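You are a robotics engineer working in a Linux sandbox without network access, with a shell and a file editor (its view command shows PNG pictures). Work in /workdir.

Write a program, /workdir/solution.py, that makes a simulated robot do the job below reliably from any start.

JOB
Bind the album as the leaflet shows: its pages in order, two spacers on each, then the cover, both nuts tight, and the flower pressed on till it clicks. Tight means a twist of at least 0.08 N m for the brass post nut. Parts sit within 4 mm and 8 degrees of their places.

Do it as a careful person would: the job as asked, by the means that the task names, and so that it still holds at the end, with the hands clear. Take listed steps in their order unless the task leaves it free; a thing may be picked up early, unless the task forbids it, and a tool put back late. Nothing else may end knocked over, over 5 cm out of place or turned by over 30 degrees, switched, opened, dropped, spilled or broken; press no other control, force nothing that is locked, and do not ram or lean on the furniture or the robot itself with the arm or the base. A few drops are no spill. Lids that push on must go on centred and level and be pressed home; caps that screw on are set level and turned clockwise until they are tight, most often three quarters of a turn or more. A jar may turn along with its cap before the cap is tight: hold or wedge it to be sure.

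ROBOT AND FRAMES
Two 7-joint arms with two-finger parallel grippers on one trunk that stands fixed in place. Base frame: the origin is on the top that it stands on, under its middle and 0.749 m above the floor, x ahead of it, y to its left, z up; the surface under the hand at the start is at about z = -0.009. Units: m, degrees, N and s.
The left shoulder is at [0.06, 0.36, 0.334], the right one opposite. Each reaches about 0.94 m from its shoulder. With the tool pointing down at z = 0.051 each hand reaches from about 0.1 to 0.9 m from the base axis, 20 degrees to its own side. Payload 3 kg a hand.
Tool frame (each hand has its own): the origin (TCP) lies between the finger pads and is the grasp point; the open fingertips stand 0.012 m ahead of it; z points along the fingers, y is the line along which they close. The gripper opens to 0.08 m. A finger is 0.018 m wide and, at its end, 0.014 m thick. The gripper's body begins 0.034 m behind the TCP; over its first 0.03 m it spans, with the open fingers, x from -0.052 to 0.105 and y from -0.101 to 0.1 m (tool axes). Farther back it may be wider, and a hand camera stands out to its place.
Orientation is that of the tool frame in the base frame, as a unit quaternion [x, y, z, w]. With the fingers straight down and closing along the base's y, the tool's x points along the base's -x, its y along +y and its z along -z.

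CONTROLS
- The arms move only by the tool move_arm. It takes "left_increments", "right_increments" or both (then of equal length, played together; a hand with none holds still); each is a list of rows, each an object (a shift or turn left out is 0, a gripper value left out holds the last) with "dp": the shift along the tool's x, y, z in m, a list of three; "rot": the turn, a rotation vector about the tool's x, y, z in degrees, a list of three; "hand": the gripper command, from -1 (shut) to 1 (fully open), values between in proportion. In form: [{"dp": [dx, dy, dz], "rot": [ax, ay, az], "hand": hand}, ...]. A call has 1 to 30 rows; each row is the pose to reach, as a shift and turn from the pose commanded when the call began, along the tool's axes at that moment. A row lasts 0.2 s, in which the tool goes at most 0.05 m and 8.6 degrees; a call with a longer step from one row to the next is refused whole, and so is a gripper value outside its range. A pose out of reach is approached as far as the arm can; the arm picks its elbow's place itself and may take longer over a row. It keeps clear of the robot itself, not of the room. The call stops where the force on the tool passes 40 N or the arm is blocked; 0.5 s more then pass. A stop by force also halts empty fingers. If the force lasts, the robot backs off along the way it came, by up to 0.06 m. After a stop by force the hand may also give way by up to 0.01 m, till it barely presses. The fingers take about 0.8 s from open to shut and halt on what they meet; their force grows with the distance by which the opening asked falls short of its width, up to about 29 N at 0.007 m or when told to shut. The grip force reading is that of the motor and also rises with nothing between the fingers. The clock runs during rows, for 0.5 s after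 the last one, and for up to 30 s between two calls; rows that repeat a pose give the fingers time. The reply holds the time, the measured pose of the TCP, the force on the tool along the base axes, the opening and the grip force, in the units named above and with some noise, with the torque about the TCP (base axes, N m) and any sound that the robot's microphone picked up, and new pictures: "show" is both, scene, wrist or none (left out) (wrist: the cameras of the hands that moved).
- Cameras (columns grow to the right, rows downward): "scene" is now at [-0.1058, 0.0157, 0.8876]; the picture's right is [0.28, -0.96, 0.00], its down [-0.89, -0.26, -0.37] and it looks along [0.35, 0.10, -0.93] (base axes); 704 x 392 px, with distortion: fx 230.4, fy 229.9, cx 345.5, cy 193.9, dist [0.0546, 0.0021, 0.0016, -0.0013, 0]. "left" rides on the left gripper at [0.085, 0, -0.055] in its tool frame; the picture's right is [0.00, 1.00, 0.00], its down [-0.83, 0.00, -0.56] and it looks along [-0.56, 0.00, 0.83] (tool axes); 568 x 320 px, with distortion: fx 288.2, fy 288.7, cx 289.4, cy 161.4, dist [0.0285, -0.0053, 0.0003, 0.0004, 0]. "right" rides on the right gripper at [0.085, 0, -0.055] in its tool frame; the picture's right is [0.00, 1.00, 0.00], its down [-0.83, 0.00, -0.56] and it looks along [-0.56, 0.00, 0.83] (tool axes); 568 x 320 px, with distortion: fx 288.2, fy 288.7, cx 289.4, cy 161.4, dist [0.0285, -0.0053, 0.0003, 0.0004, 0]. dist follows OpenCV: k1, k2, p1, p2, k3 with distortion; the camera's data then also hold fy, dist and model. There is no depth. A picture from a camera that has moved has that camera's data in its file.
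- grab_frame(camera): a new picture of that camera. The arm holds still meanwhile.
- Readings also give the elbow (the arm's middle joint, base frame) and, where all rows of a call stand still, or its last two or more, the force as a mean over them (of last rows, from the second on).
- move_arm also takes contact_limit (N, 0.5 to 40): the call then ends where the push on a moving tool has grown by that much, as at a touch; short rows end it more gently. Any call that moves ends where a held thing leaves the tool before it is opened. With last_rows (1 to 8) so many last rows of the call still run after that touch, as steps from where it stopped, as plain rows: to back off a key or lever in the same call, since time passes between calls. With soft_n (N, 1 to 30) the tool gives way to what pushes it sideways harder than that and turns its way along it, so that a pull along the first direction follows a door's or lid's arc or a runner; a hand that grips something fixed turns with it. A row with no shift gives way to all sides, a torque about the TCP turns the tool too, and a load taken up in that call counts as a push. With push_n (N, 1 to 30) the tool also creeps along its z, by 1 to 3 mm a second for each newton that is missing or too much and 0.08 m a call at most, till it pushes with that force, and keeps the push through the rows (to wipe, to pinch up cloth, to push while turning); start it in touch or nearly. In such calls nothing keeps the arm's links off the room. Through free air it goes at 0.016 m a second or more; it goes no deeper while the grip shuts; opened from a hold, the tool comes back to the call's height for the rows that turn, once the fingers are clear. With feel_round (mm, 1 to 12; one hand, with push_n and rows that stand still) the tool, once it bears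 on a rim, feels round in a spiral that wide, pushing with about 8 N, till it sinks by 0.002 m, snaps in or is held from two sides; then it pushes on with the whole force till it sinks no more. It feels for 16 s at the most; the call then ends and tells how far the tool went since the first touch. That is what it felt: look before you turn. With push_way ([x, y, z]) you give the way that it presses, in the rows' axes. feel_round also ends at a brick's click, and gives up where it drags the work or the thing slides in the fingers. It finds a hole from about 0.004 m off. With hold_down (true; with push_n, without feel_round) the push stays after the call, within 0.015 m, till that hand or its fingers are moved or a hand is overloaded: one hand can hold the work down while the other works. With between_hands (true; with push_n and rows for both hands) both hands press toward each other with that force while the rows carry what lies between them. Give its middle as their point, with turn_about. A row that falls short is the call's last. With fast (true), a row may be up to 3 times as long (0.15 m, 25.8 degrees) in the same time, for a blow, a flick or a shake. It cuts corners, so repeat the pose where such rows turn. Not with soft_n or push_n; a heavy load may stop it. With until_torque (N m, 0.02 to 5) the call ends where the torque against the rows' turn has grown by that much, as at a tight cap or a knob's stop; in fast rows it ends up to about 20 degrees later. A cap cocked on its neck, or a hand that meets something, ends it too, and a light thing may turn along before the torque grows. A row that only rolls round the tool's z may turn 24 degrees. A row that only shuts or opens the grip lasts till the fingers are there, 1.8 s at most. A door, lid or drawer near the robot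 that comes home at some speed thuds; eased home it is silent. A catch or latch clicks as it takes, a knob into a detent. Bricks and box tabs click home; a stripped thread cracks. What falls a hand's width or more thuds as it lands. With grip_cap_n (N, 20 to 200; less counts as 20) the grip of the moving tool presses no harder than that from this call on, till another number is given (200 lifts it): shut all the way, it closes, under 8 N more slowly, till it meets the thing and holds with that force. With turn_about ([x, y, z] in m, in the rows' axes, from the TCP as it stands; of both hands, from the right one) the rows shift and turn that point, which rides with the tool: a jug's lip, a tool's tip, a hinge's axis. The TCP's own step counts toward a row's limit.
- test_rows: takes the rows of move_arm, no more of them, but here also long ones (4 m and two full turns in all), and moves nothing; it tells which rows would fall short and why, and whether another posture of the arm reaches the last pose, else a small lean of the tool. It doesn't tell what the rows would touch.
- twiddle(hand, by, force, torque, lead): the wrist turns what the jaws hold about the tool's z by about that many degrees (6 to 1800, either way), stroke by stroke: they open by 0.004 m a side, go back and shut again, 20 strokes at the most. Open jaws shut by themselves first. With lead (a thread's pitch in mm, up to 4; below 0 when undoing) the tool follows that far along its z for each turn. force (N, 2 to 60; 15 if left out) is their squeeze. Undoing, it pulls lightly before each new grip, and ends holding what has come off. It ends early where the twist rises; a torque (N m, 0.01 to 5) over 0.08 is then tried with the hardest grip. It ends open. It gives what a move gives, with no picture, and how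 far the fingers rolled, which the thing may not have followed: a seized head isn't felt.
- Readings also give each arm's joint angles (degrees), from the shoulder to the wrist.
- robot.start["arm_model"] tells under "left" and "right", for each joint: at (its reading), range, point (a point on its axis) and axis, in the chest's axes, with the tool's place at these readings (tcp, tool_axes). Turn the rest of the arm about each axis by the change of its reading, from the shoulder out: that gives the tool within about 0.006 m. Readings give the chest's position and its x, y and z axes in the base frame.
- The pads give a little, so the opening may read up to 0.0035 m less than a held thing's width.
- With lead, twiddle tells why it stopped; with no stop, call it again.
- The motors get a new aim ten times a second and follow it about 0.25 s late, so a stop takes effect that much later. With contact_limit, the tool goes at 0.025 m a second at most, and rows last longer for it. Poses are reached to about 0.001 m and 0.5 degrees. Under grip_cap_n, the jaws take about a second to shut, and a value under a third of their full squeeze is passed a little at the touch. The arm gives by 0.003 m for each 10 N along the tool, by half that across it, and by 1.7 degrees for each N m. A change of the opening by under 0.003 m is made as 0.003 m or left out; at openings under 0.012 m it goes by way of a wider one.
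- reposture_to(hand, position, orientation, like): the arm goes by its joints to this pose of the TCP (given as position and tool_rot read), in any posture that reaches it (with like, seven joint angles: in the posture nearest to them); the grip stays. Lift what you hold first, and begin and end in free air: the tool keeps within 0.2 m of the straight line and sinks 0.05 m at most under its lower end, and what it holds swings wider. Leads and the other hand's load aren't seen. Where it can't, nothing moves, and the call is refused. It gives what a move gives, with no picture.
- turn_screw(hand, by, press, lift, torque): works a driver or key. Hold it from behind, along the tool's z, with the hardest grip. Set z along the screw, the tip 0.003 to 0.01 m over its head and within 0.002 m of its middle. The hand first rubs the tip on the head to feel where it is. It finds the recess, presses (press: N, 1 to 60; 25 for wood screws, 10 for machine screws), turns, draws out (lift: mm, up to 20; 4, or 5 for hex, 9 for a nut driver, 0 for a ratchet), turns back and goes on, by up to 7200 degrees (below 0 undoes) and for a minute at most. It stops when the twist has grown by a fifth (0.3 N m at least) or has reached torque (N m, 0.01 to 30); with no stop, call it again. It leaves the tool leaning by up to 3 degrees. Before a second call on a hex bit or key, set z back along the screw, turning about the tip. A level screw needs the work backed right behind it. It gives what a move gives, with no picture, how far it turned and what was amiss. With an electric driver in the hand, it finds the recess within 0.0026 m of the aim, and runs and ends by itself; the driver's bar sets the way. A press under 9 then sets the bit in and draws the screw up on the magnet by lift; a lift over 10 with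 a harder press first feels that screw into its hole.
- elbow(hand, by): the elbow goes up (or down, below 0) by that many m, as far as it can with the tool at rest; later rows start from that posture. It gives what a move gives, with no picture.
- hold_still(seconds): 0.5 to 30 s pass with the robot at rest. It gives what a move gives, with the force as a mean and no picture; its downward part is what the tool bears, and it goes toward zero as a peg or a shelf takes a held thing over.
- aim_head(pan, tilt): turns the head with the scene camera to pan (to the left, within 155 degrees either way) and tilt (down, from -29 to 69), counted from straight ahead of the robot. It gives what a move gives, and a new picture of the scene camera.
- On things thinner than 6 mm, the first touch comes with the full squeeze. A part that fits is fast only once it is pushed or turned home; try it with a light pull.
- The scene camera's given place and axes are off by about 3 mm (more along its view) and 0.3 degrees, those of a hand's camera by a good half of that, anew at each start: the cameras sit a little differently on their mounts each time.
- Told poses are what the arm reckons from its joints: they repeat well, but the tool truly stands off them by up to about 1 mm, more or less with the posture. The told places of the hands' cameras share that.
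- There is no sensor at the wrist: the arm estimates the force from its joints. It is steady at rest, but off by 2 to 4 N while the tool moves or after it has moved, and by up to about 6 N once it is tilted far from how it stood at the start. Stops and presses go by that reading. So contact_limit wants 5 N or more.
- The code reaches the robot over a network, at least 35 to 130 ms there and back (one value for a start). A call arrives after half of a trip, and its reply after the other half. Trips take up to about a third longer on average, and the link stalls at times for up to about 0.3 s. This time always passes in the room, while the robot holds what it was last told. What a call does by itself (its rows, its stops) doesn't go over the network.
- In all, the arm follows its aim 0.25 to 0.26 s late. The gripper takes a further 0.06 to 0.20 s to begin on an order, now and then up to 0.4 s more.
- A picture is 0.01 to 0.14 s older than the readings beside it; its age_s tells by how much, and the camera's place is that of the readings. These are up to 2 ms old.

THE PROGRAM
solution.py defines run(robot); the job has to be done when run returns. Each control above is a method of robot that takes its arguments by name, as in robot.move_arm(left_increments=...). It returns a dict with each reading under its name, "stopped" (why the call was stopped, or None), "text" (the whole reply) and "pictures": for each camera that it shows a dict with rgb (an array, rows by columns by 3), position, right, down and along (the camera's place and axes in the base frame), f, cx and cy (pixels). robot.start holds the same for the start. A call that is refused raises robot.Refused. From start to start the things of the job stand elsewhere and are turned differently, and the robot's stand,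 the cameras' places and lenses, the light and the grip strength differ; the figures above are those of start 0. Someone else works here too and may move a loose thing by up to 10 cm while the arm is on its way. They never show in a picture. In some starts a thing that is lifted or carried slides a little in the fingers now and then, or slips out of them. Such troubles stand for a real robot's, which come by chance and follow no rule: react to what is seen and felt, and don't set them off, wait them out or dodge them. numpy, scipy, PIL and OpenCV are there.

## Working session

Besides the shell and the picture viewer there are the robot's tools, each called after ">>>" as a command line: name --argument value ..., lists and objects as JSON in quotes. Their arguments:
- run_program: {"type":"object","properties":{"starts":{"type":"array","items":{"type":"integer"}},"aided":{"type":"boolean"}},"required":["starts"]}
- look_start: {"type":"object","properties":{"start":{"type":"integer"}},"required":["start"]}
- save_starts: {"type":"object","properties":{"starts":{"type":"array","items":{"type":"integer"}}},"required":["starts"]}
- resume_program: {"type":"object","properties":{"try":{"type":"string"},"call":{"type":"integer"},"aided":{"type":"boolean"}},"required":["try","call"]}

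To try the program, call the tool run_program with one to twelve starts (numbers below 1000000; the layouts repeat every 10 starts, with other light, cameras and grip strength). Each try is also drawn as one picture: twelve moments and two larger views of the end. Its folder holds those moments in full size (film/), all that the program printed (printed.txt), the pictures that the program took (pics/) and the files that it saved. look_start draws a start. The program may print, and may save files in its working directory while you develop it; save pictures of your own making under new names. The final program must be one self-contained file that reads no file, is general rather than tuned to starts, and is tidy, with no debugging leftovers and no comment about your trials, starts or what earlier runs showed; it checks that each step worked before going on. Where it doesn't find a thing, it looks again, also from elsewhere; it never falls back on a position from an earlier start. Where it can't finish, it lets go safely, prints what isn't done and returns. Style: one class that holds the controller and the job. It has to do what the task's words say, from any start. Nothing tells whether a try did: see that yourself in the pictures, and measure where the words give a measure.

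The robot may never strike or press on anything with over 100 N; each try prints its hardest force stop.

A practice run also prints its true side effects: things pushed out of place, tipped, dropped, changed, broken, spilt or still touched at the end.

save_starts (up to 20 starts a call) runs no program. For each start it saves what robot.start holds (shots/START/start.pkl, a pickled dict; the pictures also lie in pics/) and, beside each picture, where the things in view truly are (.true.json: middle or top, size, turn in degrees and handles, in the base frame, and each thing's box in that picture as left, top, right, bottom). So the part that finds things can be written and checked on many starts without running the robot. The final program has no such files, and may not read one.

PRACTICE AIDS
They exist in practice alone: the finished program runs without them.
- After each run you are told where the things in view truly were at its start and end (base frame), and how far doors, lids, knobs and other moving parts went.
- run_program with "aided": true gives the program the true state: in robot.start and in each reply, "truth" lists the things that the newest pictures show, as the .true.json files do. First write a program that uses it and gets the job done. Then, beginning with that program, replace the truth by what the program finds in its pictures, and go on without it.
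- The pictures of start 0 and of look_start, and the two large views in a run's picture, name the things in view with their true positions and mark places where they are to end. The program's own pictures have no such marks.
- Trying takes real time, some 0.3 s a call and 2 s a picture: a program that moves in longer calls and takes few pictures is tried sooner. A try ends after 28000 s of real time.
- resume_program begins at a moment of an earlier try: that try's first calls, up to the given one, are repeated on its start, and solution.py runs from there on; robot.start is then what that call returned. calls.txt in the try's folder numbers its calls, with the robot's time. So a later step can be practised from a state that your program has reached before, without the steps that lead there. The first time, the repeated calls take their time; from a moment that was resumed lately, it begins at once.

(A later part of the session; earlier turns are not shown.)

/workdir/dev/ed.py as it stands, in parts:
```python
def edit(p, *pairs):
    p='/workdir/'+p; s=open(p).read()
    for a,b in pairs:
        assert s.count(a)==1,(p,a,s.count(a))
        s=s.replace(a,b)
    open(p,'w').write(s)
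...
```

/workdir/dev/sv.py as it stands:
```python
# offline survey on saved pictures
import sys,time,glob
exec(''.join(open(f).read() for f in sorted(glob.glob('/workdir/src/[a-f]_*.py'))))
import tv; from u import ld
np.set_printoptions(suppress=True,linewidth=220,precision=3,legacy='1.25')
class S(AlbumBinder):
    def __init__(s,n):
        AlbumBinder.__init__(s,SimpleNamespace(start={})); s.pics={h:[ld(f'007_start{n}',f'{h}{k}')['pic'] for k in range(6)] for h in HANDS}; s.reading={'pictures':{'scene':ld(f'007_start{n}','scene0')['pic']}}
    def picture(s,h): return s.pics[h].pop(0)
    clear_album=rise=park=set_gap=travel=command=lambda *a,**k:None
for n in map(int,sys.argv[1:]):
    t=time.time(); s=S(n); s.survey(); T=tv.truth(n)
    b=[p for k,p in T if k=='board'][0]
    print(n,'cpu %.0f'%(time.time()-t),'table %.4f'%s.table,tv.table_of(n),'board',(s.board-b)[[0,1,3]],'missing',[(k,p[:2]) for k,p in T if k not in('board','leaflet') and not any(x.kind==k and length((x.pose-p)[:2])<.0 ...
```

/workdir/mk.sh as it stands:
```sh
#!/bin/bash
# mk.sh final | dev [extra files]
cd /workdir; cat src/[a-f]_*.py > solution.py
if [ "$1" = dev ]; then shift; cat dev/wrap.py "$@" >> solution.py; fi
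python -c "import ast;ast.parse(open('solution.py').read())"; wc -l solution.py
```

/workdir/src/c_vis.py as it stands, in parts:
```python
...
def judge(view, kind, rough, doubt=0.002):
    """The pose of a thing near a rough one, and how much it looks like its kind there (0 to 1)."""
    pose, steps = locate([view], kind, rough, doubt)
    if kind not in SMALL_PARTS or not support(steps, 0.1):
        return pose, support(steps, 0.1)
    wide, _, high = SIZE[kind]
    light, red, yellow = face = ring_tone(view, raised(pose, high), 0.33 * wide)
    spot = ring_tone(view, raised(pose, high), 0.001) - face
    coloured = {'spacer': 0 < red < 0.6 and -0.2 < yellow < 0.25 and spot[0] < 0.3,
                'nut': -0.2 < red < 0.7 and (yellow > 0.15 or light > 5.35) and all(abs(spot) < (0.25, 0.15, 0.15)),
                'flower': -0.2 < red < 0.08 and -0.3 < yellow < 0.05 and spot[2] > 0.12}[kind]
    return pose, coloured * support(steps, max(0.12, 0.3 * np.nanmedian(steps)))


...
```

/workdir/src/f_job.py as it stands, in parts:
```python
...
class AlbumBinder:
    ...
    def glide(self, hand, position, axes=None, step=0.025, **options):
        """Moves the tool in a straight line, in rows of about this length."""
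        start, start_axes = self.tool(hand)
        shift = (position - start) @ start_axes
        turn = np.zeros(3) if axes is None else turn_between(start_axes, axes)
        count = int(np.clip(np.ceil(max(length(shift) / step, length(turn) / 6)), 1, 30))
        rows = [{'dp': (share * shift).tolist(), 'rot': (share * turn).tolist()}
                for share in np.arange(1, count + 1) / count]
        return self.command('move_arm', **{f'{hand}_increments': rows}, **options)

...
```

View /workdir/v/a.png

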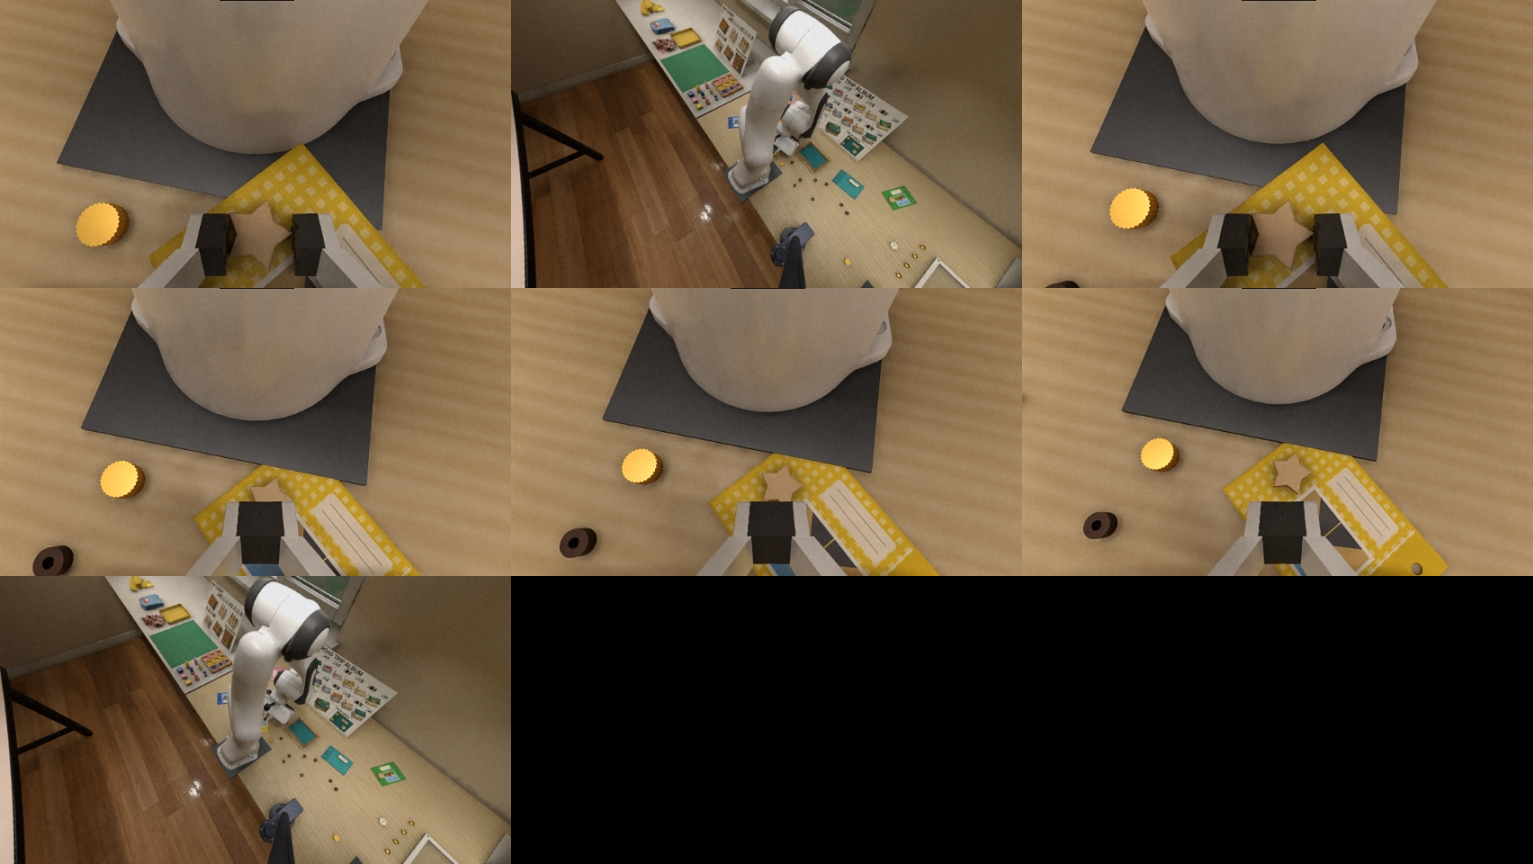

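```bash
cd /workdir; python3 - <<'EOF'
import sys; sys.path.insert(0,'dev'); from ed import edit
edit('src/c_vis.py',("'spacer': 0 < red < 0.6 and -0.2 < yellow < 0.25 and spot[0] < 0.3,","'spacer': -0.1 < red < 0.6 and -0.3 < yellow < 0.25 and light < 4.9 and spot[0] < 0.3,"))
EOF
./mk.sh dev; (OMP_NUM_THREADS=1 timeout 560 python3 dev/sv.py 10 11 12 13 14 > /tmp/sv1.txt 2>&1 & OMP_NUM_THREADS=1 timeout 560 python3 dev/sv.py 15 16 17 18 19 > /tmp/sv2.txt 2>&1; wait); cut -c1-200 /tmp/sv1.txt /tmp/sv2.txt | tail -40
```

```text
1460 solution.py
10 cpu 56 table -0.0065 -0.005 board [0.002 0.001 0.201] missing [] false []
11 cpu 63 table -0.0011 -0.002 board [-0.001  0.001 -0.026] missing [] false []
12 cpu 60 table -0.0055 -0.005 board [0.001 0.001 0.243] missing [] false []
13 cpu 55 table -0.0071 -0.008 board [ 0.002  0.001 -0.533] missing [] false []
14 cpu 54 table -0.0046 -0.007 board [-0.001  0.002 -0.037] missing [] false []
15 cpu 66 table -0.0070 -0.008 board [0.    0.004 0.322] missing [] false []
16 cpu 49 table -0.0035 -0.004 board [0.001 0.    0.386] missing [] false []
17 cpu 59 table -0.0062 -0.006 board [-0.001  0.002  0.178] missing [] false []
18 cpu 63 table -0.0073 -0.008 board [0.    0.001 0.133] missing [] false []
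19 cpu 64 table -0.0038 -0.004 board [ 0.     0.002 -0.666] missing [] false [('flower', array([ 0.205, -0.54 ]), 1.0)]
```

>>> run_program --starts '[50,51,52,53,54,55,56,57,58,59,64,66]'

```text
start 50: the program ran to its end; ended at 1541 s after 905 calls; force stops 1, the hardest at 40 N; side effects: none; picture: runs/022_start50/film.png
truly, at the start (base frame, m): pink album page middle [0.278, 0.577, 0.002], turned 65.0 degrees; yellow album page middle [0.06, 0.2, 0.002], turned -101.0 degrees; green album page middle [0.327, -0.25, 0.002], turned -69.0 degrees; blue album page middle [0.045, 0.534, 0.002], turned -39.0 degrees; brown spacer middle [0.541, -0.113, 0.001], turned 91.0 degrees; orange album page middle [0.331, 0.295, 0.002], turned 100.0 degrees; brown spacer middle [0.202, -0.288, 0.001], turned 111.0 degrees; teal front cover middle [0.367, -0.029, 0.002], turned 85.0 degrees; brass post nut middle [0.225, -0.165, 0.002], turned 142.0 degrees; brass post nut middle [0.224, -0.049, 0.002], turned -3.0 degrees; white flower middle [0.246, 0.01, 0.001], turned 154.0 degrees; album leaflet middle [0.516, 0.221, 0.129], turned -82.0 degrees; teal back board middle [0.255, 0.134, 0.034], turned -84.0 degrees
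truly, at the end (base frame, m): pink album page middle [0.257, 0.135, 0.011], turned -83.0 degrees; yellow album page middle [0.257, 0.134, 0.021], turned -82.0 degrees; green album page middle [0.257, 0.135, 0.031], turned -83.0 degrees; blue album page middle [0.256, 0.135, 0.041], turned -83.0 degrees; teal front cover middle [0.257, 0.135, 0.062], turned -83.0 degrees; brass post nut middle [0.224, 0.183, 0.066], turned -174.0 degrees; brass post nut middle [0.276, 0.189, 0.066], turned 59.0 degrees; white flower middle [0.242, 0.093, 0.064], turned -84.0 degrees; white glazed frame middle [0.333, -0.574, 0.003], turned -83.0 degrees; teal shadow case middle [0.361, -0.83, 0.027], turned -84.0 degrees
Trouble with the yellow page: the yellow is no longer where it was
Trouble with the near spacer on the orange page: no spacer is within reach
Trouble with the far nut: the nut has slid in the fingers
The album is bound.

start 51: the program ran to its end; ended at 1788 s after 1061 calls; force stops 0; side effects: none; picture: runs/022_start51/film.png
truly, at the start (base frame, m): pink album page middle [0.557, 0.224, -0.002], turned 154.0 degrees; yellow album page middle [0.369, 0.123, -0.002], turned -73.0 degrees; green album page middle [0.463, -0.444, -0.002], turned 105.0 degrees; brown spacer middle [0.446, -0.11, -0.003], turned 9.0 degrees; brown spacer middle [0.493, -0.331, -0.003], turned -4.0 degrees; blue album page middle [0.282, 0.328, -0.002], turned -62.0 degrees; brown spacer middle [0.368, -0.482, -0.003], turned -176.0 degrees; orange album page middle [0.2, -0.021, -0.002], turned -2.0 degrees; brown spacer middle [0.37, -0.162, -0.003], turned -33.0 degrees; teal front cover middle [0.371, -0.266, -0.002], turned -116.0 degrees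; brass post nut middle [0.242, -0.31, -0.002], turned 106.0 degrees; brass post nut middle [0.165, -0.1, -0.002], turned -136.0 degrees; white flower middle [0.272, -0.464, -0.003], turned -106.0 degrees; album leaflet middle [0.582, -0.094, 0.125], turned -97.0 degrees; teal back board middle [0.343, -0.066, 0.03], turned -94.0 degrees; brass corner cap middle [0.385, -0.628, -0.002], turned -94.0 degrees
truly, at the end (base frame, m): pink album page middle [0.342, -0.065, 0.007], turned -93.0 degrees; yellow album page middle [0.343, -0.066, 0.017], turned -93.0 degrees; green album page middle [0.343, -0.066, 0.027], turned -93.0 degrees; blue album page middle [0.343, -0.066, 0.037], turned -93.0 degrees; orange album page middle [0.342, -0.065, 0.047], turned -94.0 degrees; teal front cover middle [0.371, -0.266, -0.002], turned -116.0 degrees; brass post nut middle [0.242, -0.31, -0.002], turned 106.0 degrees; brass post nut middle [0.165, -0.1, -0.002], turned -136.0 degrees; yellow ink refill middle [0.163, 0.691, 0.023], turned -94.0 degrees; blue ink refill middle [0.159, 0.628, 0.023], turned -89.0 degrees; oak ink caddy middle [0.285, 0.684, 0.004], turned -94.0 degrees; pink ink refill middle [0.167, 0.755, 0.023], turned -99.0 degrees; brass corner cap middle [0.275, -0.621, -0.002], turned -94.0 degrees; blue dauber middle [0.102, 0.696, 0.019], turned -89.0 degrees; pink dauber middle [0.098, 0.632, 0.019], turned -99.0 degrees; brass corner cap middle [0.33, -0.625, -0.002], turned -94.0 degrees
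Trouble with the far spacer on the pink page: the spacer is no longer where it w
Trouble with the far spacer on the blue page: the spacer slipped out of the fing
Trouble with the near spacer on the orange page: no spacer is within reach
Trouble with the near spacer on the orange page: no spacer is within reach
Trouble with the near spacer on the orange page: no spacer is within reach
Trouble with the near spacer on the orange page: no spacer is within reach
Trouble with the near spacer on the orange page: no spacer is within reach
Trouble with the near spacer on the orange page: no spacer is within reach
Trouble with the near spacer on the orange page: the spacer has slid in the fing
Trouble with the near spacer on the orange page: the fingers did not get the spa
Not done: the near spacer on the orange page, the cover, the far nut, the near n

start 52: the program ran to its end; ended at 1394 s after 952 calls; force stops 5, the hardest at 59 N; side effects: none; picture: runs/022_start52/film.png
truly, at the start (base frame, m): pink album page middle [0.419, 0.423, 0.005], turned -133.0 degrees; brown spacer middle [0.43, 0.162, 0.003], turned -176.0 degrees; brown spacer middle [0.427, -0.118, 0.003], turned -143.0 degrees; yellow album page middle [0.252, 0.336, 0.005], turned 9.0 degrees; brown spacer middle [0.279, 0.036, 0.003], turned 86.0 degrees; brown spacer middle [0.246, -0.062, 0.003], turned 82.0 degrees; green album page middle [0.351, -0.273, 0.005], turned 141.0 degrees; brown spacer middle [0.134, 0.038, 0.003], turned -64.0 degrees; brown spacer middle [0.258, -0.157, 0.003], turned 113.0 degrees; blue album page middle [0.256, 0.47, 0.005], turned 90.0 degrees; orange album page middle [0.11, 0.179, 0.005], turned -126.0 degrees; brown spacer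 middle [0.463, -0.166, 0.003], turned 27.0 degrees; teal front cover middle [0.372, -0.012, 0.005], turned -83.0 degrees; brass post nut middle [0.338, -0.129, 0.005], turned 97.0 degrees; brass post nut middle [0.222, -0.208, 0.005], turned 45.0 degrees; white flower middle [0.225, -0.267, 0.004], turned -166.0 degrees
truly, at the end (base frame, m): pink album page middle [0.121, 0.125, 0.007], turned -90.0 degrees; yellow album page middle [0.12, 0.126, 0.017], turned -91.0 degrees; blue album page middle [0.12, 0.126, 0.038], turned -91.0 degrees; teal front cover middle [0.121, 0.126, 0.058], turned -91.0 degrees; brass post nut middle [0.148, 0.17, 0.078], turned -44.0 degrees; white flower middle [0.225, -0.267, 0.004], turned -166.0 degrees; teal shadow case middle [0.343, -0.8, 0.03], turned -89.0 degrees; white glazed frame middle [0.337, -0.542, 0.005], turned -88.0 degrees; blue ink refill middle [0.071, 0.844, 0.029], turned -84.0 degrees; oak ink caddy middle [0.191, 0.912, 0.01], turned -89.0 degrees
Trouble with the near spacer on the orange page: no spacer is within reach
Trouble with the far nut: the nut has slid in the fingers
Trouble with the far nut: the nut is no longer where it was
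Trouble with the far nut: the pin that it goes on is not in view
Trouble with the far nut: the nut is no longer where it was
Trouble with the far nut: no nut is within reach
Trouble with the far nut: no nut is within reach
Trouble with the far nut: the nut is no longer where it was
Trouble with the far nut: the nut is no longer where it was
Not done: the far nut, the near nut, the flower

start 53: the program ran to its end; ended at 1775 s after 977 calls; force stops 1, the hardest at 42 N; side effects: none; picture: runs/022_start53/film.png
truly, at the start (base frame, m): pink album page middle [0.495, 0.648, -0.004], turned 13.0 degrees; brown spacer middle [0.381, 0.362, -0.005], turned -61.0 degrees; brown spacer middle [0.148, 0.255, -0.005], turned 115.0 degrees; yellow album page middle [0.239, 0.438, -0.004], turned 19.0 degrees; brown spacer middle [0.233, 0.138, -0.005], turned 118.0 degrees; brown spacer middle [0.091, 0.117, -0.005], turned 53.0 degrees; green album page middle [0.401, -0.19, -0.004], turned 13.0 degrees; brown spacer middle [0.199, 0.313, -0.005], turned 134.0 degrees; brown spacer middle [0.259, -0.106, -0.005], turned -160.0 degrees; blue album page middle [0.303, 0.666, -0.004], turned 18.0 degrees; brown spacer middle [0.193, 0.248, -0.005], turned -106.0 degrees; brown spacer middle [0.294, -0.13, -0.005], turned 29.0 degrees; orange album page middle [0.445, 0.448, -0.004], turned -93.0 degrees; brown spacer middle [0.227, -0.062, -0.005], turned 66.0 degrees; brown spacer middle [0.438, 0.163, -0.005], turned -104.0 degrees; teal front cover middle [0.354, 0.063, -0.003], turned 61.0 degrees
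truly, at the end (base frame, m): pink album page middle [0.341, 0.248, 0.005], turned -96.0 degrees; yellow album page middle [0.343, 0.248, 0.015], turned -95.0 degrees; green album page middle [0.344, 0.249, 0.025], turned -95.0 degrees; blue album page middle [0.343, 0.249, 0.035], turned -95.0 degrees; orange album page middle [0.344, 0.249, 0.046], turned -95.0 degrees; teal front cover middle [0.343, 0.249, 0.056], turned -95.0 degrees; brass post nut middle [0.321, 0.303, 0.061], turned 72.0 degrees; brass post nut middle [0.373, 0.298, 0.061], turned 89.0 degrees; white flower middle [0.32, 0.211, 0.059], turned -156.0 degrees; teal shadow case middle [0.232, -0.715, 0.021], turned -96.0 degrees; shadow box leaflet middle [0.475, -0.743, 0.124], turned -96.0 degrees; white glazed frame middle [0.261, -0.459, -0.003], turned -95.0 degrees
Trouble with the blue page: the blue slipped out of the fingers
Trouble with the orange page: the orange slipped out of the fingers
Trouble with the far spacer on the orange page: the spacer has slid in the finge
Trouble with the far spacer on the orange page: the spacer slipped out of the fi
The album is bound.

start 54: the program ran to its end; ended at 1873 s after 1057 calls; force stops 0; side effects: none; picture: runs/022_start54/film.png
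truly, at the start (base frame, m): pink album page middle [0.521, 0.648, 0.001], turned -137.0 degrees; brown spacer middle [0.376, 0.374, 0.0], turned 11.0 degrees; green album page middle [0.537, -0.149, 0.001], turned 161.0 degrees; brown spacer middle [0.325, 0.335, 0.0], turned -78.0 degrees; orange album page middle [0.341, 0.494, 0.001], turned -88.0 degrees; teal front cover middle [0.392, 0.031, 0.001], turned -81.0 degrees; brass post nut middle [0.136, -0.179, 0.001], turned 79.0 degrees; brass post nut middle [0.184, 0.302, 0.001], turned 5.0 degrees; white flower middle [0.34, -0.249, 0.0], turned 49.0 degrees; album leaflet middle [0.612, 0.297, 0.128], turned -87.0 degrees; teal back board middle [0.351, 0.243, 0.033], turned -90.0 degrees
truly, at the end (base frame, m): pink album page middle [0.352, 0.243, 0.01], turned -90.0 degrees; yellow album page middle [0.353, 0.244, 0.02], turned -89.0 degrees; green album page middle [0.353, 0.243, 0.03], turned -88.0 degrees; blue album page middle [0.353, 0.243, 0.04], turned -89.0 degrees; orange album page middle [0.353, 0.243, 0.05], turned -89.0 degrees; teal front cover middle [0.351, 0.243, 0.06], turned -90.0 degrees; brass post nut middle [0.377, 0.295, 0.065], turned 81.0 degrees; brass post nut middle [0.325, 0.295, 0.065], turned -36.0 degrees; white flower middle [0.331, 0.203, 0.063], turned 30.0 degrees; teal shadow case middle [0.353, -0.727, 0.026], turned -90.0 degrees; white glazed frame middle [0.353, -0.469, 0.002], turned -89.0 degrees
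Trouble with the near spacer on the pink page: the spacer slipped out of the fin
Trouble with the near spacer on the pink page: the spacer has slid in the finger
Trouble with the yellow page: the yellow is no longer where it was
Trouble with the far spacer on the green page: the spacer has slid in the finger
Trouble with the blue page: the blue slipped out of the fingers
Trouble with the orange page: the orange slipped out of the fingers
Trouble with the cover: the cover slipped out of the fingers
The album is bound.

start 55: the program ran to its end; ended at 1510 s after 921 calls; force stops 1, the hardest at 59 N; side effects: none; picture: runs/022_start55/film.png
truly, at the start (base frame, m): pink album page middle [0.451, 0.35, 0.0], turned 75.0 degrees; brown spacer middle [0.127, -0.195, -0.001], turned -159.0 degrees; brown spacer middle [0.461, -0.023, -0.001], turned 10.0 degrees; yellow album page middle [0.284, 0.134, 0.0], turned -85.0 degrees; brown spacer middle [0.1, -0.035, -0.001], turned 95.0 degrees; green album page middle [0.434, -0.38, 0.0], turned 105.0 degrees; blue album page middle [0.261, 0.414, 0.0], turned 33.0 degrees; brown spacer middle [0.178, -0.206, -0.001], turned 160.0 degrees; orange album page middle [0.419, 0.132, 0.0], turned -92.0 degrees; brown spacer middle [0.435, -0.202, -0.001], turned -30.0 degrees; teal front cover middle [0.203, -0.01, 0.0], turned 1.0 degrees; brass post nut middle [0.373, -0.277, 0.0], turned 84.0 degrees; white flower middle [0.391, -0.23, -0.001], turned -155.0 degrees; album leaflet middle [0.599, -0.077, 0.128], turned -91.0 degrees; teal back board middle [0.347, -0.047, 0.032], turned -91.0 degrees; brass corner cap middle [0.422, -0.605, 0.0], turned -91.0 degrees
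truly, at the end (base frame, m): pink album page middle [0.348, -0.045, 0.009], turned -90.0 degrees; yellow album page middle [0.348, -0.046, 0.019], turned -90.0 degrees; brown spacer middle [0.374, 0.006, 0.03], turned 29.0 degrees; green album page middle [0.348, -0.045, 0.029], turned -90.0 degrees; brown spacer middle [0.321, 0.006, 0.03], turned -116.0 degrees; blue album page middle [0.348, -0.045, 0.039], turned -90.0 degrees; brown spacer middle [0.374, 0.006, 0.04], turned 156.0 degrees; brown spacer middle [0.321, 0.006, 0.01], turned 154.0 degrees; orange album page middle [0.347, -0.046, 0.049], turned -90.0 degrees; brown spacer middle [0.321, 0.006, 0.02], turned 18.0 degrees; teal front cover middle [0.348, -0.046, 0.06], turned -90.0 degrees; brass post nut middle [0.373, 0.006, 0.065], turned 126.0 degrees; brass post nut middle [0.321, 0.006, 0.065], turned -13.0 degrees; white flower middle [0.327, -0.086, 0.062], turned -150.0 degrees; brass corner cap middle [0.312, -0.604, 0.0], turned -91.0 degrees; white glazed frame middle [0.34, -0.759, 0.001], turned -90.0 degrees
Trouble with the first look: the spacer slipped out of the fingers
Trouble with the near spacer on the green page: the spacer has slid in the finge
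Trouble with the cover: the cover slipped out of the fingers
The album is bound.

start 56: the program ran to its end; ended at 1426 s after 798 calls; force stops 0; side effects: none; picture: runs/022_start56/film.png
truly, at the start (base frame, m): pink album page middle [0.414, 0.601, -0.001], turned -153.0 degrees; brown spacer middle [0.384, 0.331, -0.002], turned -46.0 degrees; brown spacer middle [0.344, 0.124, -0.002], turned -153.0 degrees; green album page middle [0.421, -0.052, -0.001], turned 177.0 degrees; brown spacer middle [0.345, 0.296, -0.002], turned 135.0 degrees; blue album page middle [0.277, 0.776, -0.001], turned -113.0 degrees; brown spacer middle [0.447, 0.43, -0.002], turned 45.0 degrees; orange album page middle [0.207, 0.606, -0.001], turned 3.0 degrees; teal front cover middle [0.429, 0.228, 0.0], turned -87.0 degrees; brass post nut middle [0.162, 0.004, 0.0], turned 67.0 degrees; brass post nut middle [0.561, 0.127, 0.0], turned 37.0 degrees; white flower middle [0.392, 0.094, -0.001], turned 15.0 degrees; teal back board middle [0.366, 0.434, 0.031], turned -92.0 degrees; album leaflet middle [0.601, 0.463, 0.127], turned -92.0 degrees; brass corner cap middle [0.432, -0.126, 0.0], turned -92.0 degrees
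truly, at the end (base frame, m): pink album page middle [0.366, 0.434, 0.008], turned -92.0 degrees; yellow album page middle [0.367, 0.434, 0.018], turned -91.0 degrees; green album page middle [0.367, 0.434, 0.028], turned -91.0 degrees; blue album page middle [0.368, 0.434, 0.038], turned -90.0 degrees; orange album page middle [0.368, 0.434, 0.048], turned -90.0 degrees; teal front cover middle [0.367, 0.434, 0.059], turned -90.0 degrees; brass post nut middle [0.341, 0.487, 0.064], turned -131.0 degrees; brass post nut middle [0.393, 0.486, 0.064], turned -105.0 degrees; white flower middle [0.347, 0.394, 0.061], turned -32.0 degrees; long white divider middle [0.23, -0.783, 0.008], turned -92.0 degrees; short pink divider middle [0.264, -0.784, 0.008], turned -92.0 degrees; divider holder middle [0.281, -0.784, 0.0], turned -92.0 degrees; teal shadow case middle [0.341, -0.536, 0.024], turned -92.0 degrees
The album is bound.

start 57: the program ran to its end; ended at 1241 s after 701 calls; force stops 1, the hardest at 40 N; side effects: none; picture: runs/022_start57/film.png
truly, at the start (base frame, m): pink album page middle [0.447, 0.544, -0.004], turned -55.0 degrees; yellow album page middle [0.24, 0.325, -0.004], turned -170.0 degrees; green album page middle [0.412, -0.256, -0.004], turned -158.0 degrees; brown spacer middle [0.44, 0.123, -0.005], turned -132.0 degrees; brown spacer middle [0.088, -0.187, -0.005], turned 95.0 degrees; orange album page middle [0.185, 0.151, -0.004], turned 105.0 degrees; teal front cover middle [0.371, -0.011, -0.003], turned -95.0 degrees; brass post nut middle [0.274, -0.039, -0.003], turned -18.0 degrees; brass post nut middle [0.255, -0.101, -0.003], turned -100.0 degrees; white flower middle [0.182,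 0.047, -0.004], turned 36.0 degrees; album leaflet middle [0.591, 0.193, 0.124], turned -84.0 degrees; teal back board middle [0.326, 0.149, 0.028], turned -87.0 degrees
truly, at the end (base frame, m): pink album page middle [0.326, 0.15, 0.005], turned -86.0 degrees; yellow album page middle [0.327, 0.15, 0.015], turned -86.0 degrees; brown spacer middle [0.349, 0.204, 0.016], turned 166.0 degrees; brown spacer middle [0.298, 0.2, 0.016], turned -98.0 degrees; green album page middle [0.327, 0.15, 0.025], turned -86.0 degrees; blue album page middle [0.327, 0.15, 0.035], turned -86.0 degrees; brown spacer middle [0.298, 0.2, 0.036], turned -16.0 degrees; orange album page middle [0.327, 0.15, 0.045], turned -86.0 degrees; brown spacer middle [0.297, 0.2, 0.026], turned 65.0 degrees; brown spacer middle [0.349, 0.204, 0.036], turned 96.0 degrees; teal front cover middle [0.327, 0.151, 0.056], turned -87.0 degrees; brass post nut middle [0.349, 0.203, 0.061], turned 61.0 degrees; brass post nut middle [0.297, 0.2, 0.061], turned 106.0 degrees; white flower middle [0.309, 0.109, 0.058], turned 154.0 degrees; white glazed frame middle [0.367, -0.562, -0.003], turned -86.0 degrees; teal shadow case middle [0.383, -0.819, 0.021], turned -87.0 degrees
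The album is bound.

start 58: the program ran to its end; ended at 1562 s after 959 calls; force stops 0; side effects: none; picture: runs/022_start58/film.png
truly, at the start (base frame, m): pink album page middle [0.482, 0.176, -0.005], turned 55.0 degrees; yellow album page middle [0.072, -0.156, -0.005], turned 3.0 degrees; brown spacer middle [0.482, -0.16, -0.006], turned -119.0 degrees; green album page middle [0.383, -0.48, -0.005], turned 155.0 degrees; blue album page middle [0.259, 0.082, -0.005], turned 1.0 degrees; orange album page middle [0.279, 0.288, -0.005], turned 153.0 degrees; brown spacer middle [0.49, -0.209, -0.006], turned 86.0 degrees; teal front cover middle [0.36, -0.328, -0.004], turned -9.0 degrees; white flower middle [0.393, -0.624, -0.005], turned -59.0 degrees; album leaflet middle [0.615, -0.165, 0.123], turned -88.0 degrees; teal back board middle [0.342, -0.152, 0.028], turned -88.0 degrees
truly, at the end (base frame, m): pink album page middle [0.341, -0.152, 0.004], turned -88.0 degrees; yellow album page middle [0.342, -0.151, 0.014], turned -88.0 degrees; green album page middle [0.342, -0.151, 0.024], turned -88.0 degrees; blue album page middle [0.342, -0.151, 0.035], turned -88.0 degrees; orange album page middle [0.343, -0.151, 0.045], turned -88.0 degrees; teal front cover middle [0.36, -0.328, -0.004], turned -9.0 degrees; brass post nut middle [0.158, -0.401, -0.004], turned -71.0 degrees; white flower middle [0.393, -0.624, -0.005], turned -59.0 degrees; ink caddy leaflet middle [0.417, 0.821, 0.123], turned -88.0 degrees; brass corner cap middle [0.277, -0.713, -0.004], turned -88.0 degrees; oak ink caddy middle [0.208, 0.589, 0.001], turned -88.0 degrees; brass corner cap middle [0.332, -0.711, -0.004], turned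 -88.0 degrees; pink ink refill middle [0.084, 0.648, 0.02], turned -93.0 degrees; yellow ink refill middle [0.087, 0.584, 0.02], turned -88.0 degrees; brass corner cap middle [0.387, -0.709, -0.004], turned -88.0 degrees; blue ink refill middle [0.089, 0.52, 0.02], turned -83.0 degrees
Trouble with the far spacer on the pink page: the spacer slipped out of the fing
Trouble with the near spacer on the orange page: no spacer is within reach
Trouble with the near spacer on the orange page: no spacer is within reach
Trouble with the near spacer on the orange page: no spacer is within reach
Trouble with the near spacer on the orange page: no spacer is within reach
Trouble with the near spacer on the orange page: no spacer is within reach
Trouble with the near spacer on the orange page: no spacer is within reach
Trouble with the near spacer on the orange page: no spacer is within reach
Trouble with the near spacer on the orange page: no spacer is within reach
Not done: the near spacer on the orange page, the cover, the far nut, the near n

start 59: the program ran to its end; ended at 1609 s after 939 calls; force stops 1, the hardest at 40 N; side effects: none; picture: runs/022_start59/film.png
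truly, at the start (base frame, m): pink album page middle [0.487, 0.185, 0.005], turned -21.0 degrees; brown spacer middle [0.252, 0.048, 0.003], turned 8.0 degrees; yellow album page middle [0.13, -0.061, 0.005], turned 1.0 degrees; brown spacer middle [0.178, -0.228, 0.003], turned 123.0 degrees; brown spacer middle [0.231, -0.298, 0.003], turned 153.0 degrees; green album page middle [0.549, -0.513, 0.005], turned 72.0 degrees; brown spacer middle [0.311, -0.29, 0.003], turned 136.0 degrees; brown spacer middle [0.363, -0.519, 0.003], turned 175.0 degrees; blue album page middle [0.199, 0.121, 0.005], turned -169.0 degrees; orange album page middle [0.368, 0.017, 0.005], turned 73.0 degrees; brown spacer middle [0.231, -0.11, 0.003], turned -74.0 degrees; brown spacer middle [0.414, -0.155, 0.003], turned 172.0 degrees; teal front cover middle [0.392, -0.357, 0.005], turned -88.0 degrees; brass post nut middle [0.276, -0.351, 0.005], turned 29.0 degrees; brass post nut middle [0.505, -0.379, 0.005], turned -111.0 degrees; album leaflet middle [0.567, -0.116, 0.132], turned -89.0 degrees
truly, at the end (base frame, m): pink album page middle [0.322, -0.177, 0.013], turned -87.0 degrees; yellow album page middle [0.322, -0.177, 0.023], turned -87.0 degrees; green album page middle [0.323, -0.177, 0.034], turned -86.0 degrees; blue album page middle [0.323, -0.176, 0.044], turned -85.0 degrees; orange album page middle [0.324, -0.176, 0.054], turned -85.0 degrees; teal front cover middle [0.325, -0.176, 0.064], turned -85.0 degrees; brass post nut middle [0.293, -0.126, 0.069], turned 107.0 degrees; brass post nut middle [0.345, -0.123, 0.069], turned -71.0 degrees; white flower middle [0.309, -0.218, 0.067], turned -27.0 degrees; ink caddy leaflet middle [0.367, 0.799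, 0.132], turned -86.0 degrees; brass corner cap middle [0.274, -0.738, 0.005], turned -86.0 degrees; brass corner cap middle [0.329, -0.735, 0.005], turned -86.0 degrees; brass corner cap middle [0.384, -0.731, 0.005], turned -86.0 degrees; brass corner cap middle [0.439, -0.727, 0.005], turned -86.0 degrees
Trouble with the yellow page: the yellow slipped out of the fingers
Trouble with the far spacer on the orange page: the spacer slipped out of the fi
The album is bound.

start 64: the program ran to its end; ended at 1420 s after 853 calls; force stops 1, the hardest at 40 N; side effects: none; picture: runs/022_start64/film.png
truly, at the start (base frame, m): pink album page middle [0.521, 0.648, -0.002], turned -137.0 degrees; brown spacer middle [0.376, 0.374, -0.003], turned 11.0 degrees; yellow album page middle [0.201, 0.418, -0.002], turned -133.0 degrees; green album page middle [0.537, -0.149, -0.002], turned 161.0 degrees; orange album page middle [0.341, 0.494, -0.002], turned -88.0 degrees; teal front cover middle [0.392, 0.031, -0.002], turned -81.0 degrees; brass post nut middle [0.136, -0.179, -0.002], turned 79.0 degrees; brass post nut middle [0.184, 0.302, -0.002], turned 5.0 degrees; white flower middle [0.34, -0.249, -0.003], turned 49.0 degrees; album leaflet middle [0.612, 0.297, 0.125], turned -87.0 degrees; teal back board middle [0.351, 0.243, 0.03], turned -90.0 degrees
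truly, at the end (base frame, m): pink album page middle [0.35, 0.242, 0.007], turned -89.0 degrees; yellow album page middle [0.352, 0.243, 0.017], turned -88.0 degrees; green album page middle [0.352, 0.243, 0.027], turned -88.0 degrees; blue album page middle [0.353, 0.243, 0.037], turned -88.0 degrees; orange album page middle [0.353, 0.243, 0.047], turned -88.0 degrees; teal front cover middle [0.353, 0.243, 0.058], turned -88.0 degrees; brass post nut middle [0.376, 0.295, 0.063], turned 125.0 degrees; brass post nut middle [0.324, 0.294, 0.063], turned 0.0 degrees; white flower middle [0.334, 0.202, 0.06], turned -152.0 degrees; teal shadow case middle [0.353, -0.727, 0.023], turned -90.0 degrees; white glazed frame middle [0.353, -0.469, -0.001], turned -89.0 degrees
Trouble with the near spacer on the pink page: the spacer is no longer where it 
Trouble with the yellow page: the yellow slipped out of the fingers
The album is bound.

start 66: the program ran to its end; ended at 1463 s after 941 calls; force stops 1, the hardest at 40 N; side effects: none; picture: runs/022_start66/film.png
truly, at the start (base frame, m): pink album page middle [0.414, 0.601, -0.003], turned -153.0 degrees; brown spacer middle [0.384, 0.331, -0.004], turned -46.0 degrees; yellow album page middle [0.194, 0.456, -0.003], turned -107.0 degrees; brown spacer middle [0.295, 0.293, -0.004], turned -97.0 degrees; green album page middle [0.421, -0.052, -0.003], turned 177.0 degrees; brown spacer middle [0.345, 0.296, -0.004], turned 135.0 degrees; brown spacer middle [0.303, 0.527, -0.004], turned -56.0 degrees; blue album page middle [0.277, 0.776, -0.003], turned -113.0 degrees; brown spacer middle [0.447, 0.43, -0.004], turned 45.0 degrees; orange album page middle [0.207, 0.606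, -0.003], turned 3.0 degrees; teal front cover middle [0.429, 0.228, -0.003], turned -87.0 degrees; brass post nut middle [0.162, 0.004, -0.003], turned 67.0 degrees; brass post nut middle [0.561, 0.127, -0.003], turned 37.0 degrees; white flower middle [0.392, 0.094, -0.004], turned 15.0 degrees; teal back board middle [0.366, 0.434, 0.029], turned -92.0 degrees; album leaflet middle [0.601, 0.463, 0.124], turned -92.0 degrees
truly, at the end (base frame, m): pink album page middle [0.367, 0.434, 0.006], turned -92.0 degrees; yellow album page middle [0.366, 0.434, 0.016], turned -92.0 degrees; green album page middle [0.366, 0.434, 0.026], turned -92.0 degrees; blue album page middle [0.366, 0.434, 0.036], turned -92.0 degrees; orange album page middle [0.366, 0.434, 0.046], turned -92.0 degrees; brown spacer middle [0.394, 0.485, 0.047], turned -155.0 degrees; teal front cover middle [0.429, 0.228, -0.003], turned -87.0 degrees; brass post nut middle [0.162, 0.004, -0.003], turned 67.0 degrees; brass post nut middle [0.561, 0.127, -0.003], turned 37.0 degrees; white flower middle [0.392, 0.094, -0.004], turned 15.0 degrees; long white divider middle [0.23, -0.783, 0.006], turned -92.0 degrees; short pink divider middle [0.264, -0.784, 0.006], turned -92.0 degrees; divider holder middle [0.281, -0.784, -0.003], turned -92.0 degrees; teal shadow case middle [0.341, -0.536, 0.022], turned -92.0 degrees
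Trouble with the first look: the fingers did not get the yellow
Trouble with the pink page: the pink slipped out of the fingers
Trouble with the near spacer on the orange page: no spacer is within reach
Trouble with the near spacer on the orange page: no spacer is within reach
Trouble with the near spacer on the orange page: no spacer is within reach
Trouble with the near spacer on the orange page: no spacer is within reach
Trouble with the near spacer on the orange page: no spacer is within reach
Trouble with the near spacer on the orange page: no spacer is within reach
Trouble with the near spacer on the orange page: no spacer is within reach
Trouble with the near spacer on the orange page: no spacer is within reach
Not done: the near spacer on the orange page, the cover, the far nut, the near n
```

```bash
cd /workdir; for r in 51 58 66; do echo == $r; grep -E "^(PRINT|SURVEY cpu)|    thing spacer" runs/022_start$r/log.txt | sed 's/  */ /g' | cut -c1-110 | awk '/thing spacer/{printf "(%s %s %s)", $3,$4,$NF; next}{print ""; printf "%s", substr($0,1,70)}' | sed 's/\[//g' | head -24; echo; done
```

```text
== 51

SURVEY cpu 75.0 table -0.007776260722166575 board 342.43 -65.66 -7.78( 492.23 1.00)(252.59 53.35 1.00)( 370.81 1.00)( 366.74 1.00)( 447.3 1.00)( 204.98 1.00)( 278.54 1.00)( 244.09 1.00)( 209.07 1.00)( 206.43 1.00)
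PRINT Trouble with the far spacer on the pink page: the spacer is no l
SURVEY cpu 55.9 table -0.00745 board 342.55 -65.46 -7.45 -94.27 0. 0.( 492.91 1.00)(274.95 122.53 1.00)( 370.35 1.00)( 548.98 1.00)( 366.95 1.00)( 277.66 1.00)( 204.17 1.00)( 243.77 1.00)( 209.45 1.00)( 206.89 1.00)
PRINT Trouble with the far spacer on the blue page: the spacer slipped
SURVEY cpu 33.9 table -0.007499999999999998 board 343.1 -64.36 -7.5 -( 491.67 1.00)( 243.99 1.00)( 207.09 1.00)(726.57 524.74 0.90)
PRINT Trouble with the near spacer on the orange page: no spacer is wi
SURVEY cpu 32.6 table -0.007499999999999998 board 342.51 -64.98 -7.5 (709.26 526.47 0.90)
PRINT Trouble with the near spacer on the orange page: no spacer is wi
SURVEY cpu 31.8 table -0.007499999999999998 board 342.51 -64.98 -7.5 ( 1.85 0.87)
PRINT Trouble with the near spacer on the orange page: no spacer is wi
SURVEY cpu 31.9 table -0.007499999999999998 board 342.51 -64.98 -7.5 ( 63.23 0.93)
PRINT Trouble with the near spacer on the orange page: no spacer is wi
SURVEY cpu 26.8 table -0.007499999999999998 board 342.51 -64.98 -7.5 ( 991.33 0.97)
PRINT Trouble with the near spacer on the orange page: no spacer is wi
SURVEY cpu 25.4 table -0.007499999999999998 board 342.51 -64.98 -7.5 (716.54 524.55 1.00)
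PRINT Trouble with the near spacer on the orange page: no spacer is wi
SURVEY cpu 22.8 table -0.007499999999999998 board 342.51 -64.98 -7.5 ( 270.25 0.93)
PRINT Trouble with the near spacer on the orange page: the spacer has 
PRINT Trouble with the near spacer on the orange page: the fingers did
PRINT Not done: the near spacer on the orange page, the cover, the far
== 58

SURVEY cpu 68.4 table -0.0075751093496116565 board  342.49 -151.55 -7(319.86 -32.14 1.00)(453.47 -84.87 1.00)( 481.21 1.00)( 489.98 1.00)( 206.8 1.00)( 230.1 1.00)( 211.31 1.00)( 220.82 1.00)( 242.01 1.00)( 146.87 1.00)
PRINT Trouble with the far spacer on the pink page: the spacer slipped
SURVEY cpu 48.1 table -0.009799999999999998 board  343.07 -151.43 -9.( 334.6 1.00)(319.73 -32.06 1.00)(453.34 -84.8 1.00)( 481.08 1.00)( 489.95 1.00)( 206.69 1.00)( 211.2 1.00)( 220.97 1.00)( 242.08 1.00)( 147.26 1.00)
PRINT Trouble with the near spacer on the orange page: no spacer is wi
SURVEY cpu 29.3 table -0.009847082321211589 board  342.33 -150.85 -9.(683.49 474.29 0.88)
PRINT Trouble with the near spacer on the orange page: no spacer is wi
SURVEY cpu 29.0 table -0.009847082321211589 board  342.33 -150.85 -9.(671.55 473.51 0.87)
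PRINT Trouble with the near spacer on the orange page: no spacer is wi
SURVEY cpu 27.9 table -0.009758848750295864 board  342.33 -150.85 -9.(681.14 473.59 0.92)
PRINT Trouble with the near spacer on the orange page: no spacer is wi
SURVEY cpu 27.9 table -0.009758848750295864 board  342.33 -150.85 -9.(684.99 473.66 1.00)
PRINT Trouble with the near spacer on the orange page: no spacer is wi
SURVEY cpu 27.7 table -0.009758848750295864 board  342.33 -150.85 -9.(685.46 473.92 1.00)
PRINT Trouble with the near spacer on the orange page: no spacer is wi
SURVEY cpu 26.0 table -0.009758848750295864 board  342.33 -150.85 -9.(686.04 474.22 1.00)
PRINT Trouble with the near spacer on the orange page: no spacer is wi
SURVEY cpu 23.9 table -0.009758848750295864 board  342.33 -150.85 -9.(684.4 473.95 1.00)
PRINT Trouble with the near spacer on the orange page: no spacer is wi
PRINT Not done: the near spacer on the orange page, the cover, the far
== 66

SURVEY cpu 57.6 table -0.007436085190437385 board 367.12 434.47 -7.44(447.39 428.69 1.00)(298.37 92.35 1.00)(343.64 122.6 1.00)(383.88 329.7 1.00)(344.65 294.69 1.00)(304.4 526.03 1.00)(295.35 292.15 1.00)(230.98 321.87 1.00)(262.13 197.53 1.00)(943.22 485.92 1.00)
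PRINT Trouble with the first look: the fingers did not get the yellow
SURVEY cpu 36.7 table -0.008780034486368393 board 367.12 434.47 -8.78(447.35 428.72 1.00)(298.43 92.4 1.00)(343.55 122.64 1.00)(383.56 329.82 1.00)(344.47 294.8 1.00)(304.35 525.9 1.00)(295.39 292.14 1.00)(230.92 321.85 1.00)(262.14 197.44 1.00)(946.39 485.3 1.00)
PRINT Trouble with the pink page: the pink slipped out of the fingers
SURVEY cpu 40.3 table -0.008010240660695753 board 366.14 433.52 -8.01(298.09 92.3 1.00)(343.47 122.42 1.00)(383.84 329.86 1.00)(344.59 294.84 1.00)(295.43 292.33 1.00)(231.04 322.01 1.00)(351. 683.18 1.00)(304.41 526.18 1.00)(261.98 197.58 1.00)(945.51 485.38 1.00)
PRINT Trouble with the near spacer on the orange page: no spacer is wi
SURVEY cpu 24.5 table -0.0081 board 366.02 433.92 -8.1 -92.11 0. 0. ](945.35 485.27 1.00)
PRINT Trouble with the near spacer on the orange page: no spacer is wi
SURVEY cpu 23.0 table -0.0081 board 366.02 433.92 -8.1 -92.11 0. 0. ](727.17 745.99 1.00)
PRINT Trouble with the near spacer on the orange page: no spacer is wi
SURVEY cpu 24.5 table -0.0081 board 366.02 433.92 -8.1 -92.11 0. 0. ](727.84 746.5 1.00)
PRINT Trouble with the near spacer on the orange page: no spacer is wi
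SURVEY cpu 21.3 table -0.0081 board 366.02 433.92 -8.1 -92.11 0. 0. ](944.27 380.79 0.97)
PRINT Trouble with the near spacer on the orange page: no spacer is wi
SURVEY cpu 22.0 table -0.0081 board 366.02 433.92 -8.1 -92.11 0. 0. ](944.88 381.34 0.97)
PRINT Trouble with the near spacer on the orange page: no spacer is wi
SURVEY cpu 21.3 table -0.0081 board 366.02 433.92 -8.1 -92.11 0. 0. ](711.8 696.57 1.00)
PRINT Trouble with the near spacer on the orange page: no spacer is wi
SURVEY cpu 22.5 table -0.0081 board 366.02 433.92 -8.1 -92.11 0. 0. ](710.93 697.31 1.00)
PRINT Trouble with the near spacer on the orange page: no spacer is wi
PRINT Not done: the near spacer on the orange page, the cover, the far
```

```bash
cd /workdir; grep -E "STOP" runs/022_start*/log.txt | grep -vE "changed by as much|left the tool|twist" | sed "s/'//g; s/move_arm //; s/TEXT.*STOP/STOP/; s/  */ /g; s/runs.022_start//; s/.log.txt://" | cut -c1-230
```

```text
50 #813 right {contact_limit: 7, n: 11, dp: [-0.0, -0.1, 10.6], rot: [0.0, 0.3, 0.1]} t 1311.2 [250.2 -65.5 8.7] F [-0.5, 1.4, -1.8] T -0.18 gap 0.0325 q [ 57 20 0 161 -4 -1 15] STOP stopped in row 7 (right hand): the force on the
52 #146 left {contact_limit: 7, n: 12, dp: [-5.3, 0.5, 10.0], rot: [-0.0, -0.2, 0.1]} t 237.1 [295.3 341.7 16.7] F [-1.2, 0.4, 1.3] T 0.12 gap 0.0382 q [ 7 14 -3 164 13 31 0] STOP stopped in row 6 (left hand): the force on the too
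52 #525 right {contact_limit: 7, n: 11, dp: [-0.5, 0.4, 10.9], rot: [-0.0, -0.0, -0.1]} t 733.1 [251.4 -6.4 11.7] F [-1.2, 0.2, 1.3] T -0.05 gap 0.0259 q [ 60 23 1 152 -3 5 4] STOP stopped in row 6 (right hand): the force on the t
52 #667 right {contact_limit: 7, n: 12, dp: [0.6, 0.7, 11.1], rot: [0.0, 0.5, 0.0]} t 941.1 [ 339. -128.4 11.9] F [-1.9, 0.3, 1.0] T -0.05 gap 0.0325 q [ 39 20 0 159 -3 0 -3] STOP stopped in row 7 (right hand): the force on the to
52 #685 right {n: 3, dp: [-0.2, 0.1, 71.9], rot: [0.0, 0.2, -0.2]} t 963.5 [150.5 171.7 72.8] F [-1.1, -1.0, 4.9] T -0.09 gap 0.0206 q [ 76 25 4 129 -4 27 -157] STOP stopped in row 3 (right hand): the force on the tool passed its 
52 #772 right {n: 3, dp: [-0.1, 0.5, 71.8], rot: [-0.1, 0.0, 0.2]} t 1104.9 [150.7 173.2 84.1] F [-1.7, -2.0, 4.0] T -0.02 gap 0.0211 q [ 78 23 2 129 -2 27 -53] STOP stopped in row 3 (right hand): the force on the tool passed its 
53 #230 right {contact_limit: 7, n: 12, dp: [-0.0, -0.2, 11.2], rot: [0.0, -0.0, 0.0]} t 379.4 [226.8 -62.1 3.7] F [-0.8, -3.1, -0.5] T -0.01 gap 0.0256 q [ 60 21 -1 162 -6 -3 -25] STOP stopped in row 8 (right hand): the force on 
55 #918 right {contact_limit: 30, n: 28, dp: [-0.3, -0.0, 21.9], rot: [0.0, 0.0, 0.0]} t 1504.1 [328.3 -84.2 78.3] F [-2.3, 0.3, 4.5] T 0.1 gap 0.0004 q [ 26 8 17 158 -11 14 -126] STOP stopped in row 21 (right hand): the force on 
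57 #636 right {contact_limit: 7, n: 11, dp: [0.2, 0.0, 10.8], rot: [0.0, 0.3, -0.1]} t 1041.9 [ 254.3 -101.3 3.5] F [-0.8, 1.2, -1.3] T 0.07 gap 0.0319 q [ 54 21 0 165 2 -5 7] STOP stopped in row 8 (right hand): the force on the t
59 #389 right {contact_limit: 7, n: 11, dp: [0.7, 1.0, 10.5], rot: [-0.1, 0.1, -0.1]} t 612.8 [ 362.8 -518.7 11.9] F [0.7, 1.2, 0.4] T 0.15 gap 0.0264 q [-28 19 0 162 -1 -2 3] STOP stopped in row 6 (right hand): the force on the t
64 #850 right {contact_limit: 30, n: 28, dp: [0.3, 0.4, 22.3], rot: [0.0, 0.0, 0.0]} t 1413.6 [333.7 202.6 76. ] F [0.6, -2.5, 3.2] T -0.18 gap 0.0001 q [ 61 34 3 110 -3 35 -114] STOP stopped in row 22 (right hand): the force on t
66 #578 right {n: 1, hand: -0.4} t 885.9 [326. 135.1 5.9] F [-0.6, 1.2, 0.9] T -0.08 gap 0.0231 q [ 63 37 -1 130 0 -2 2] STOP stopped in row 1 (right hand): the force on the tool passed its limit at 40 N (the readings are from aft
```

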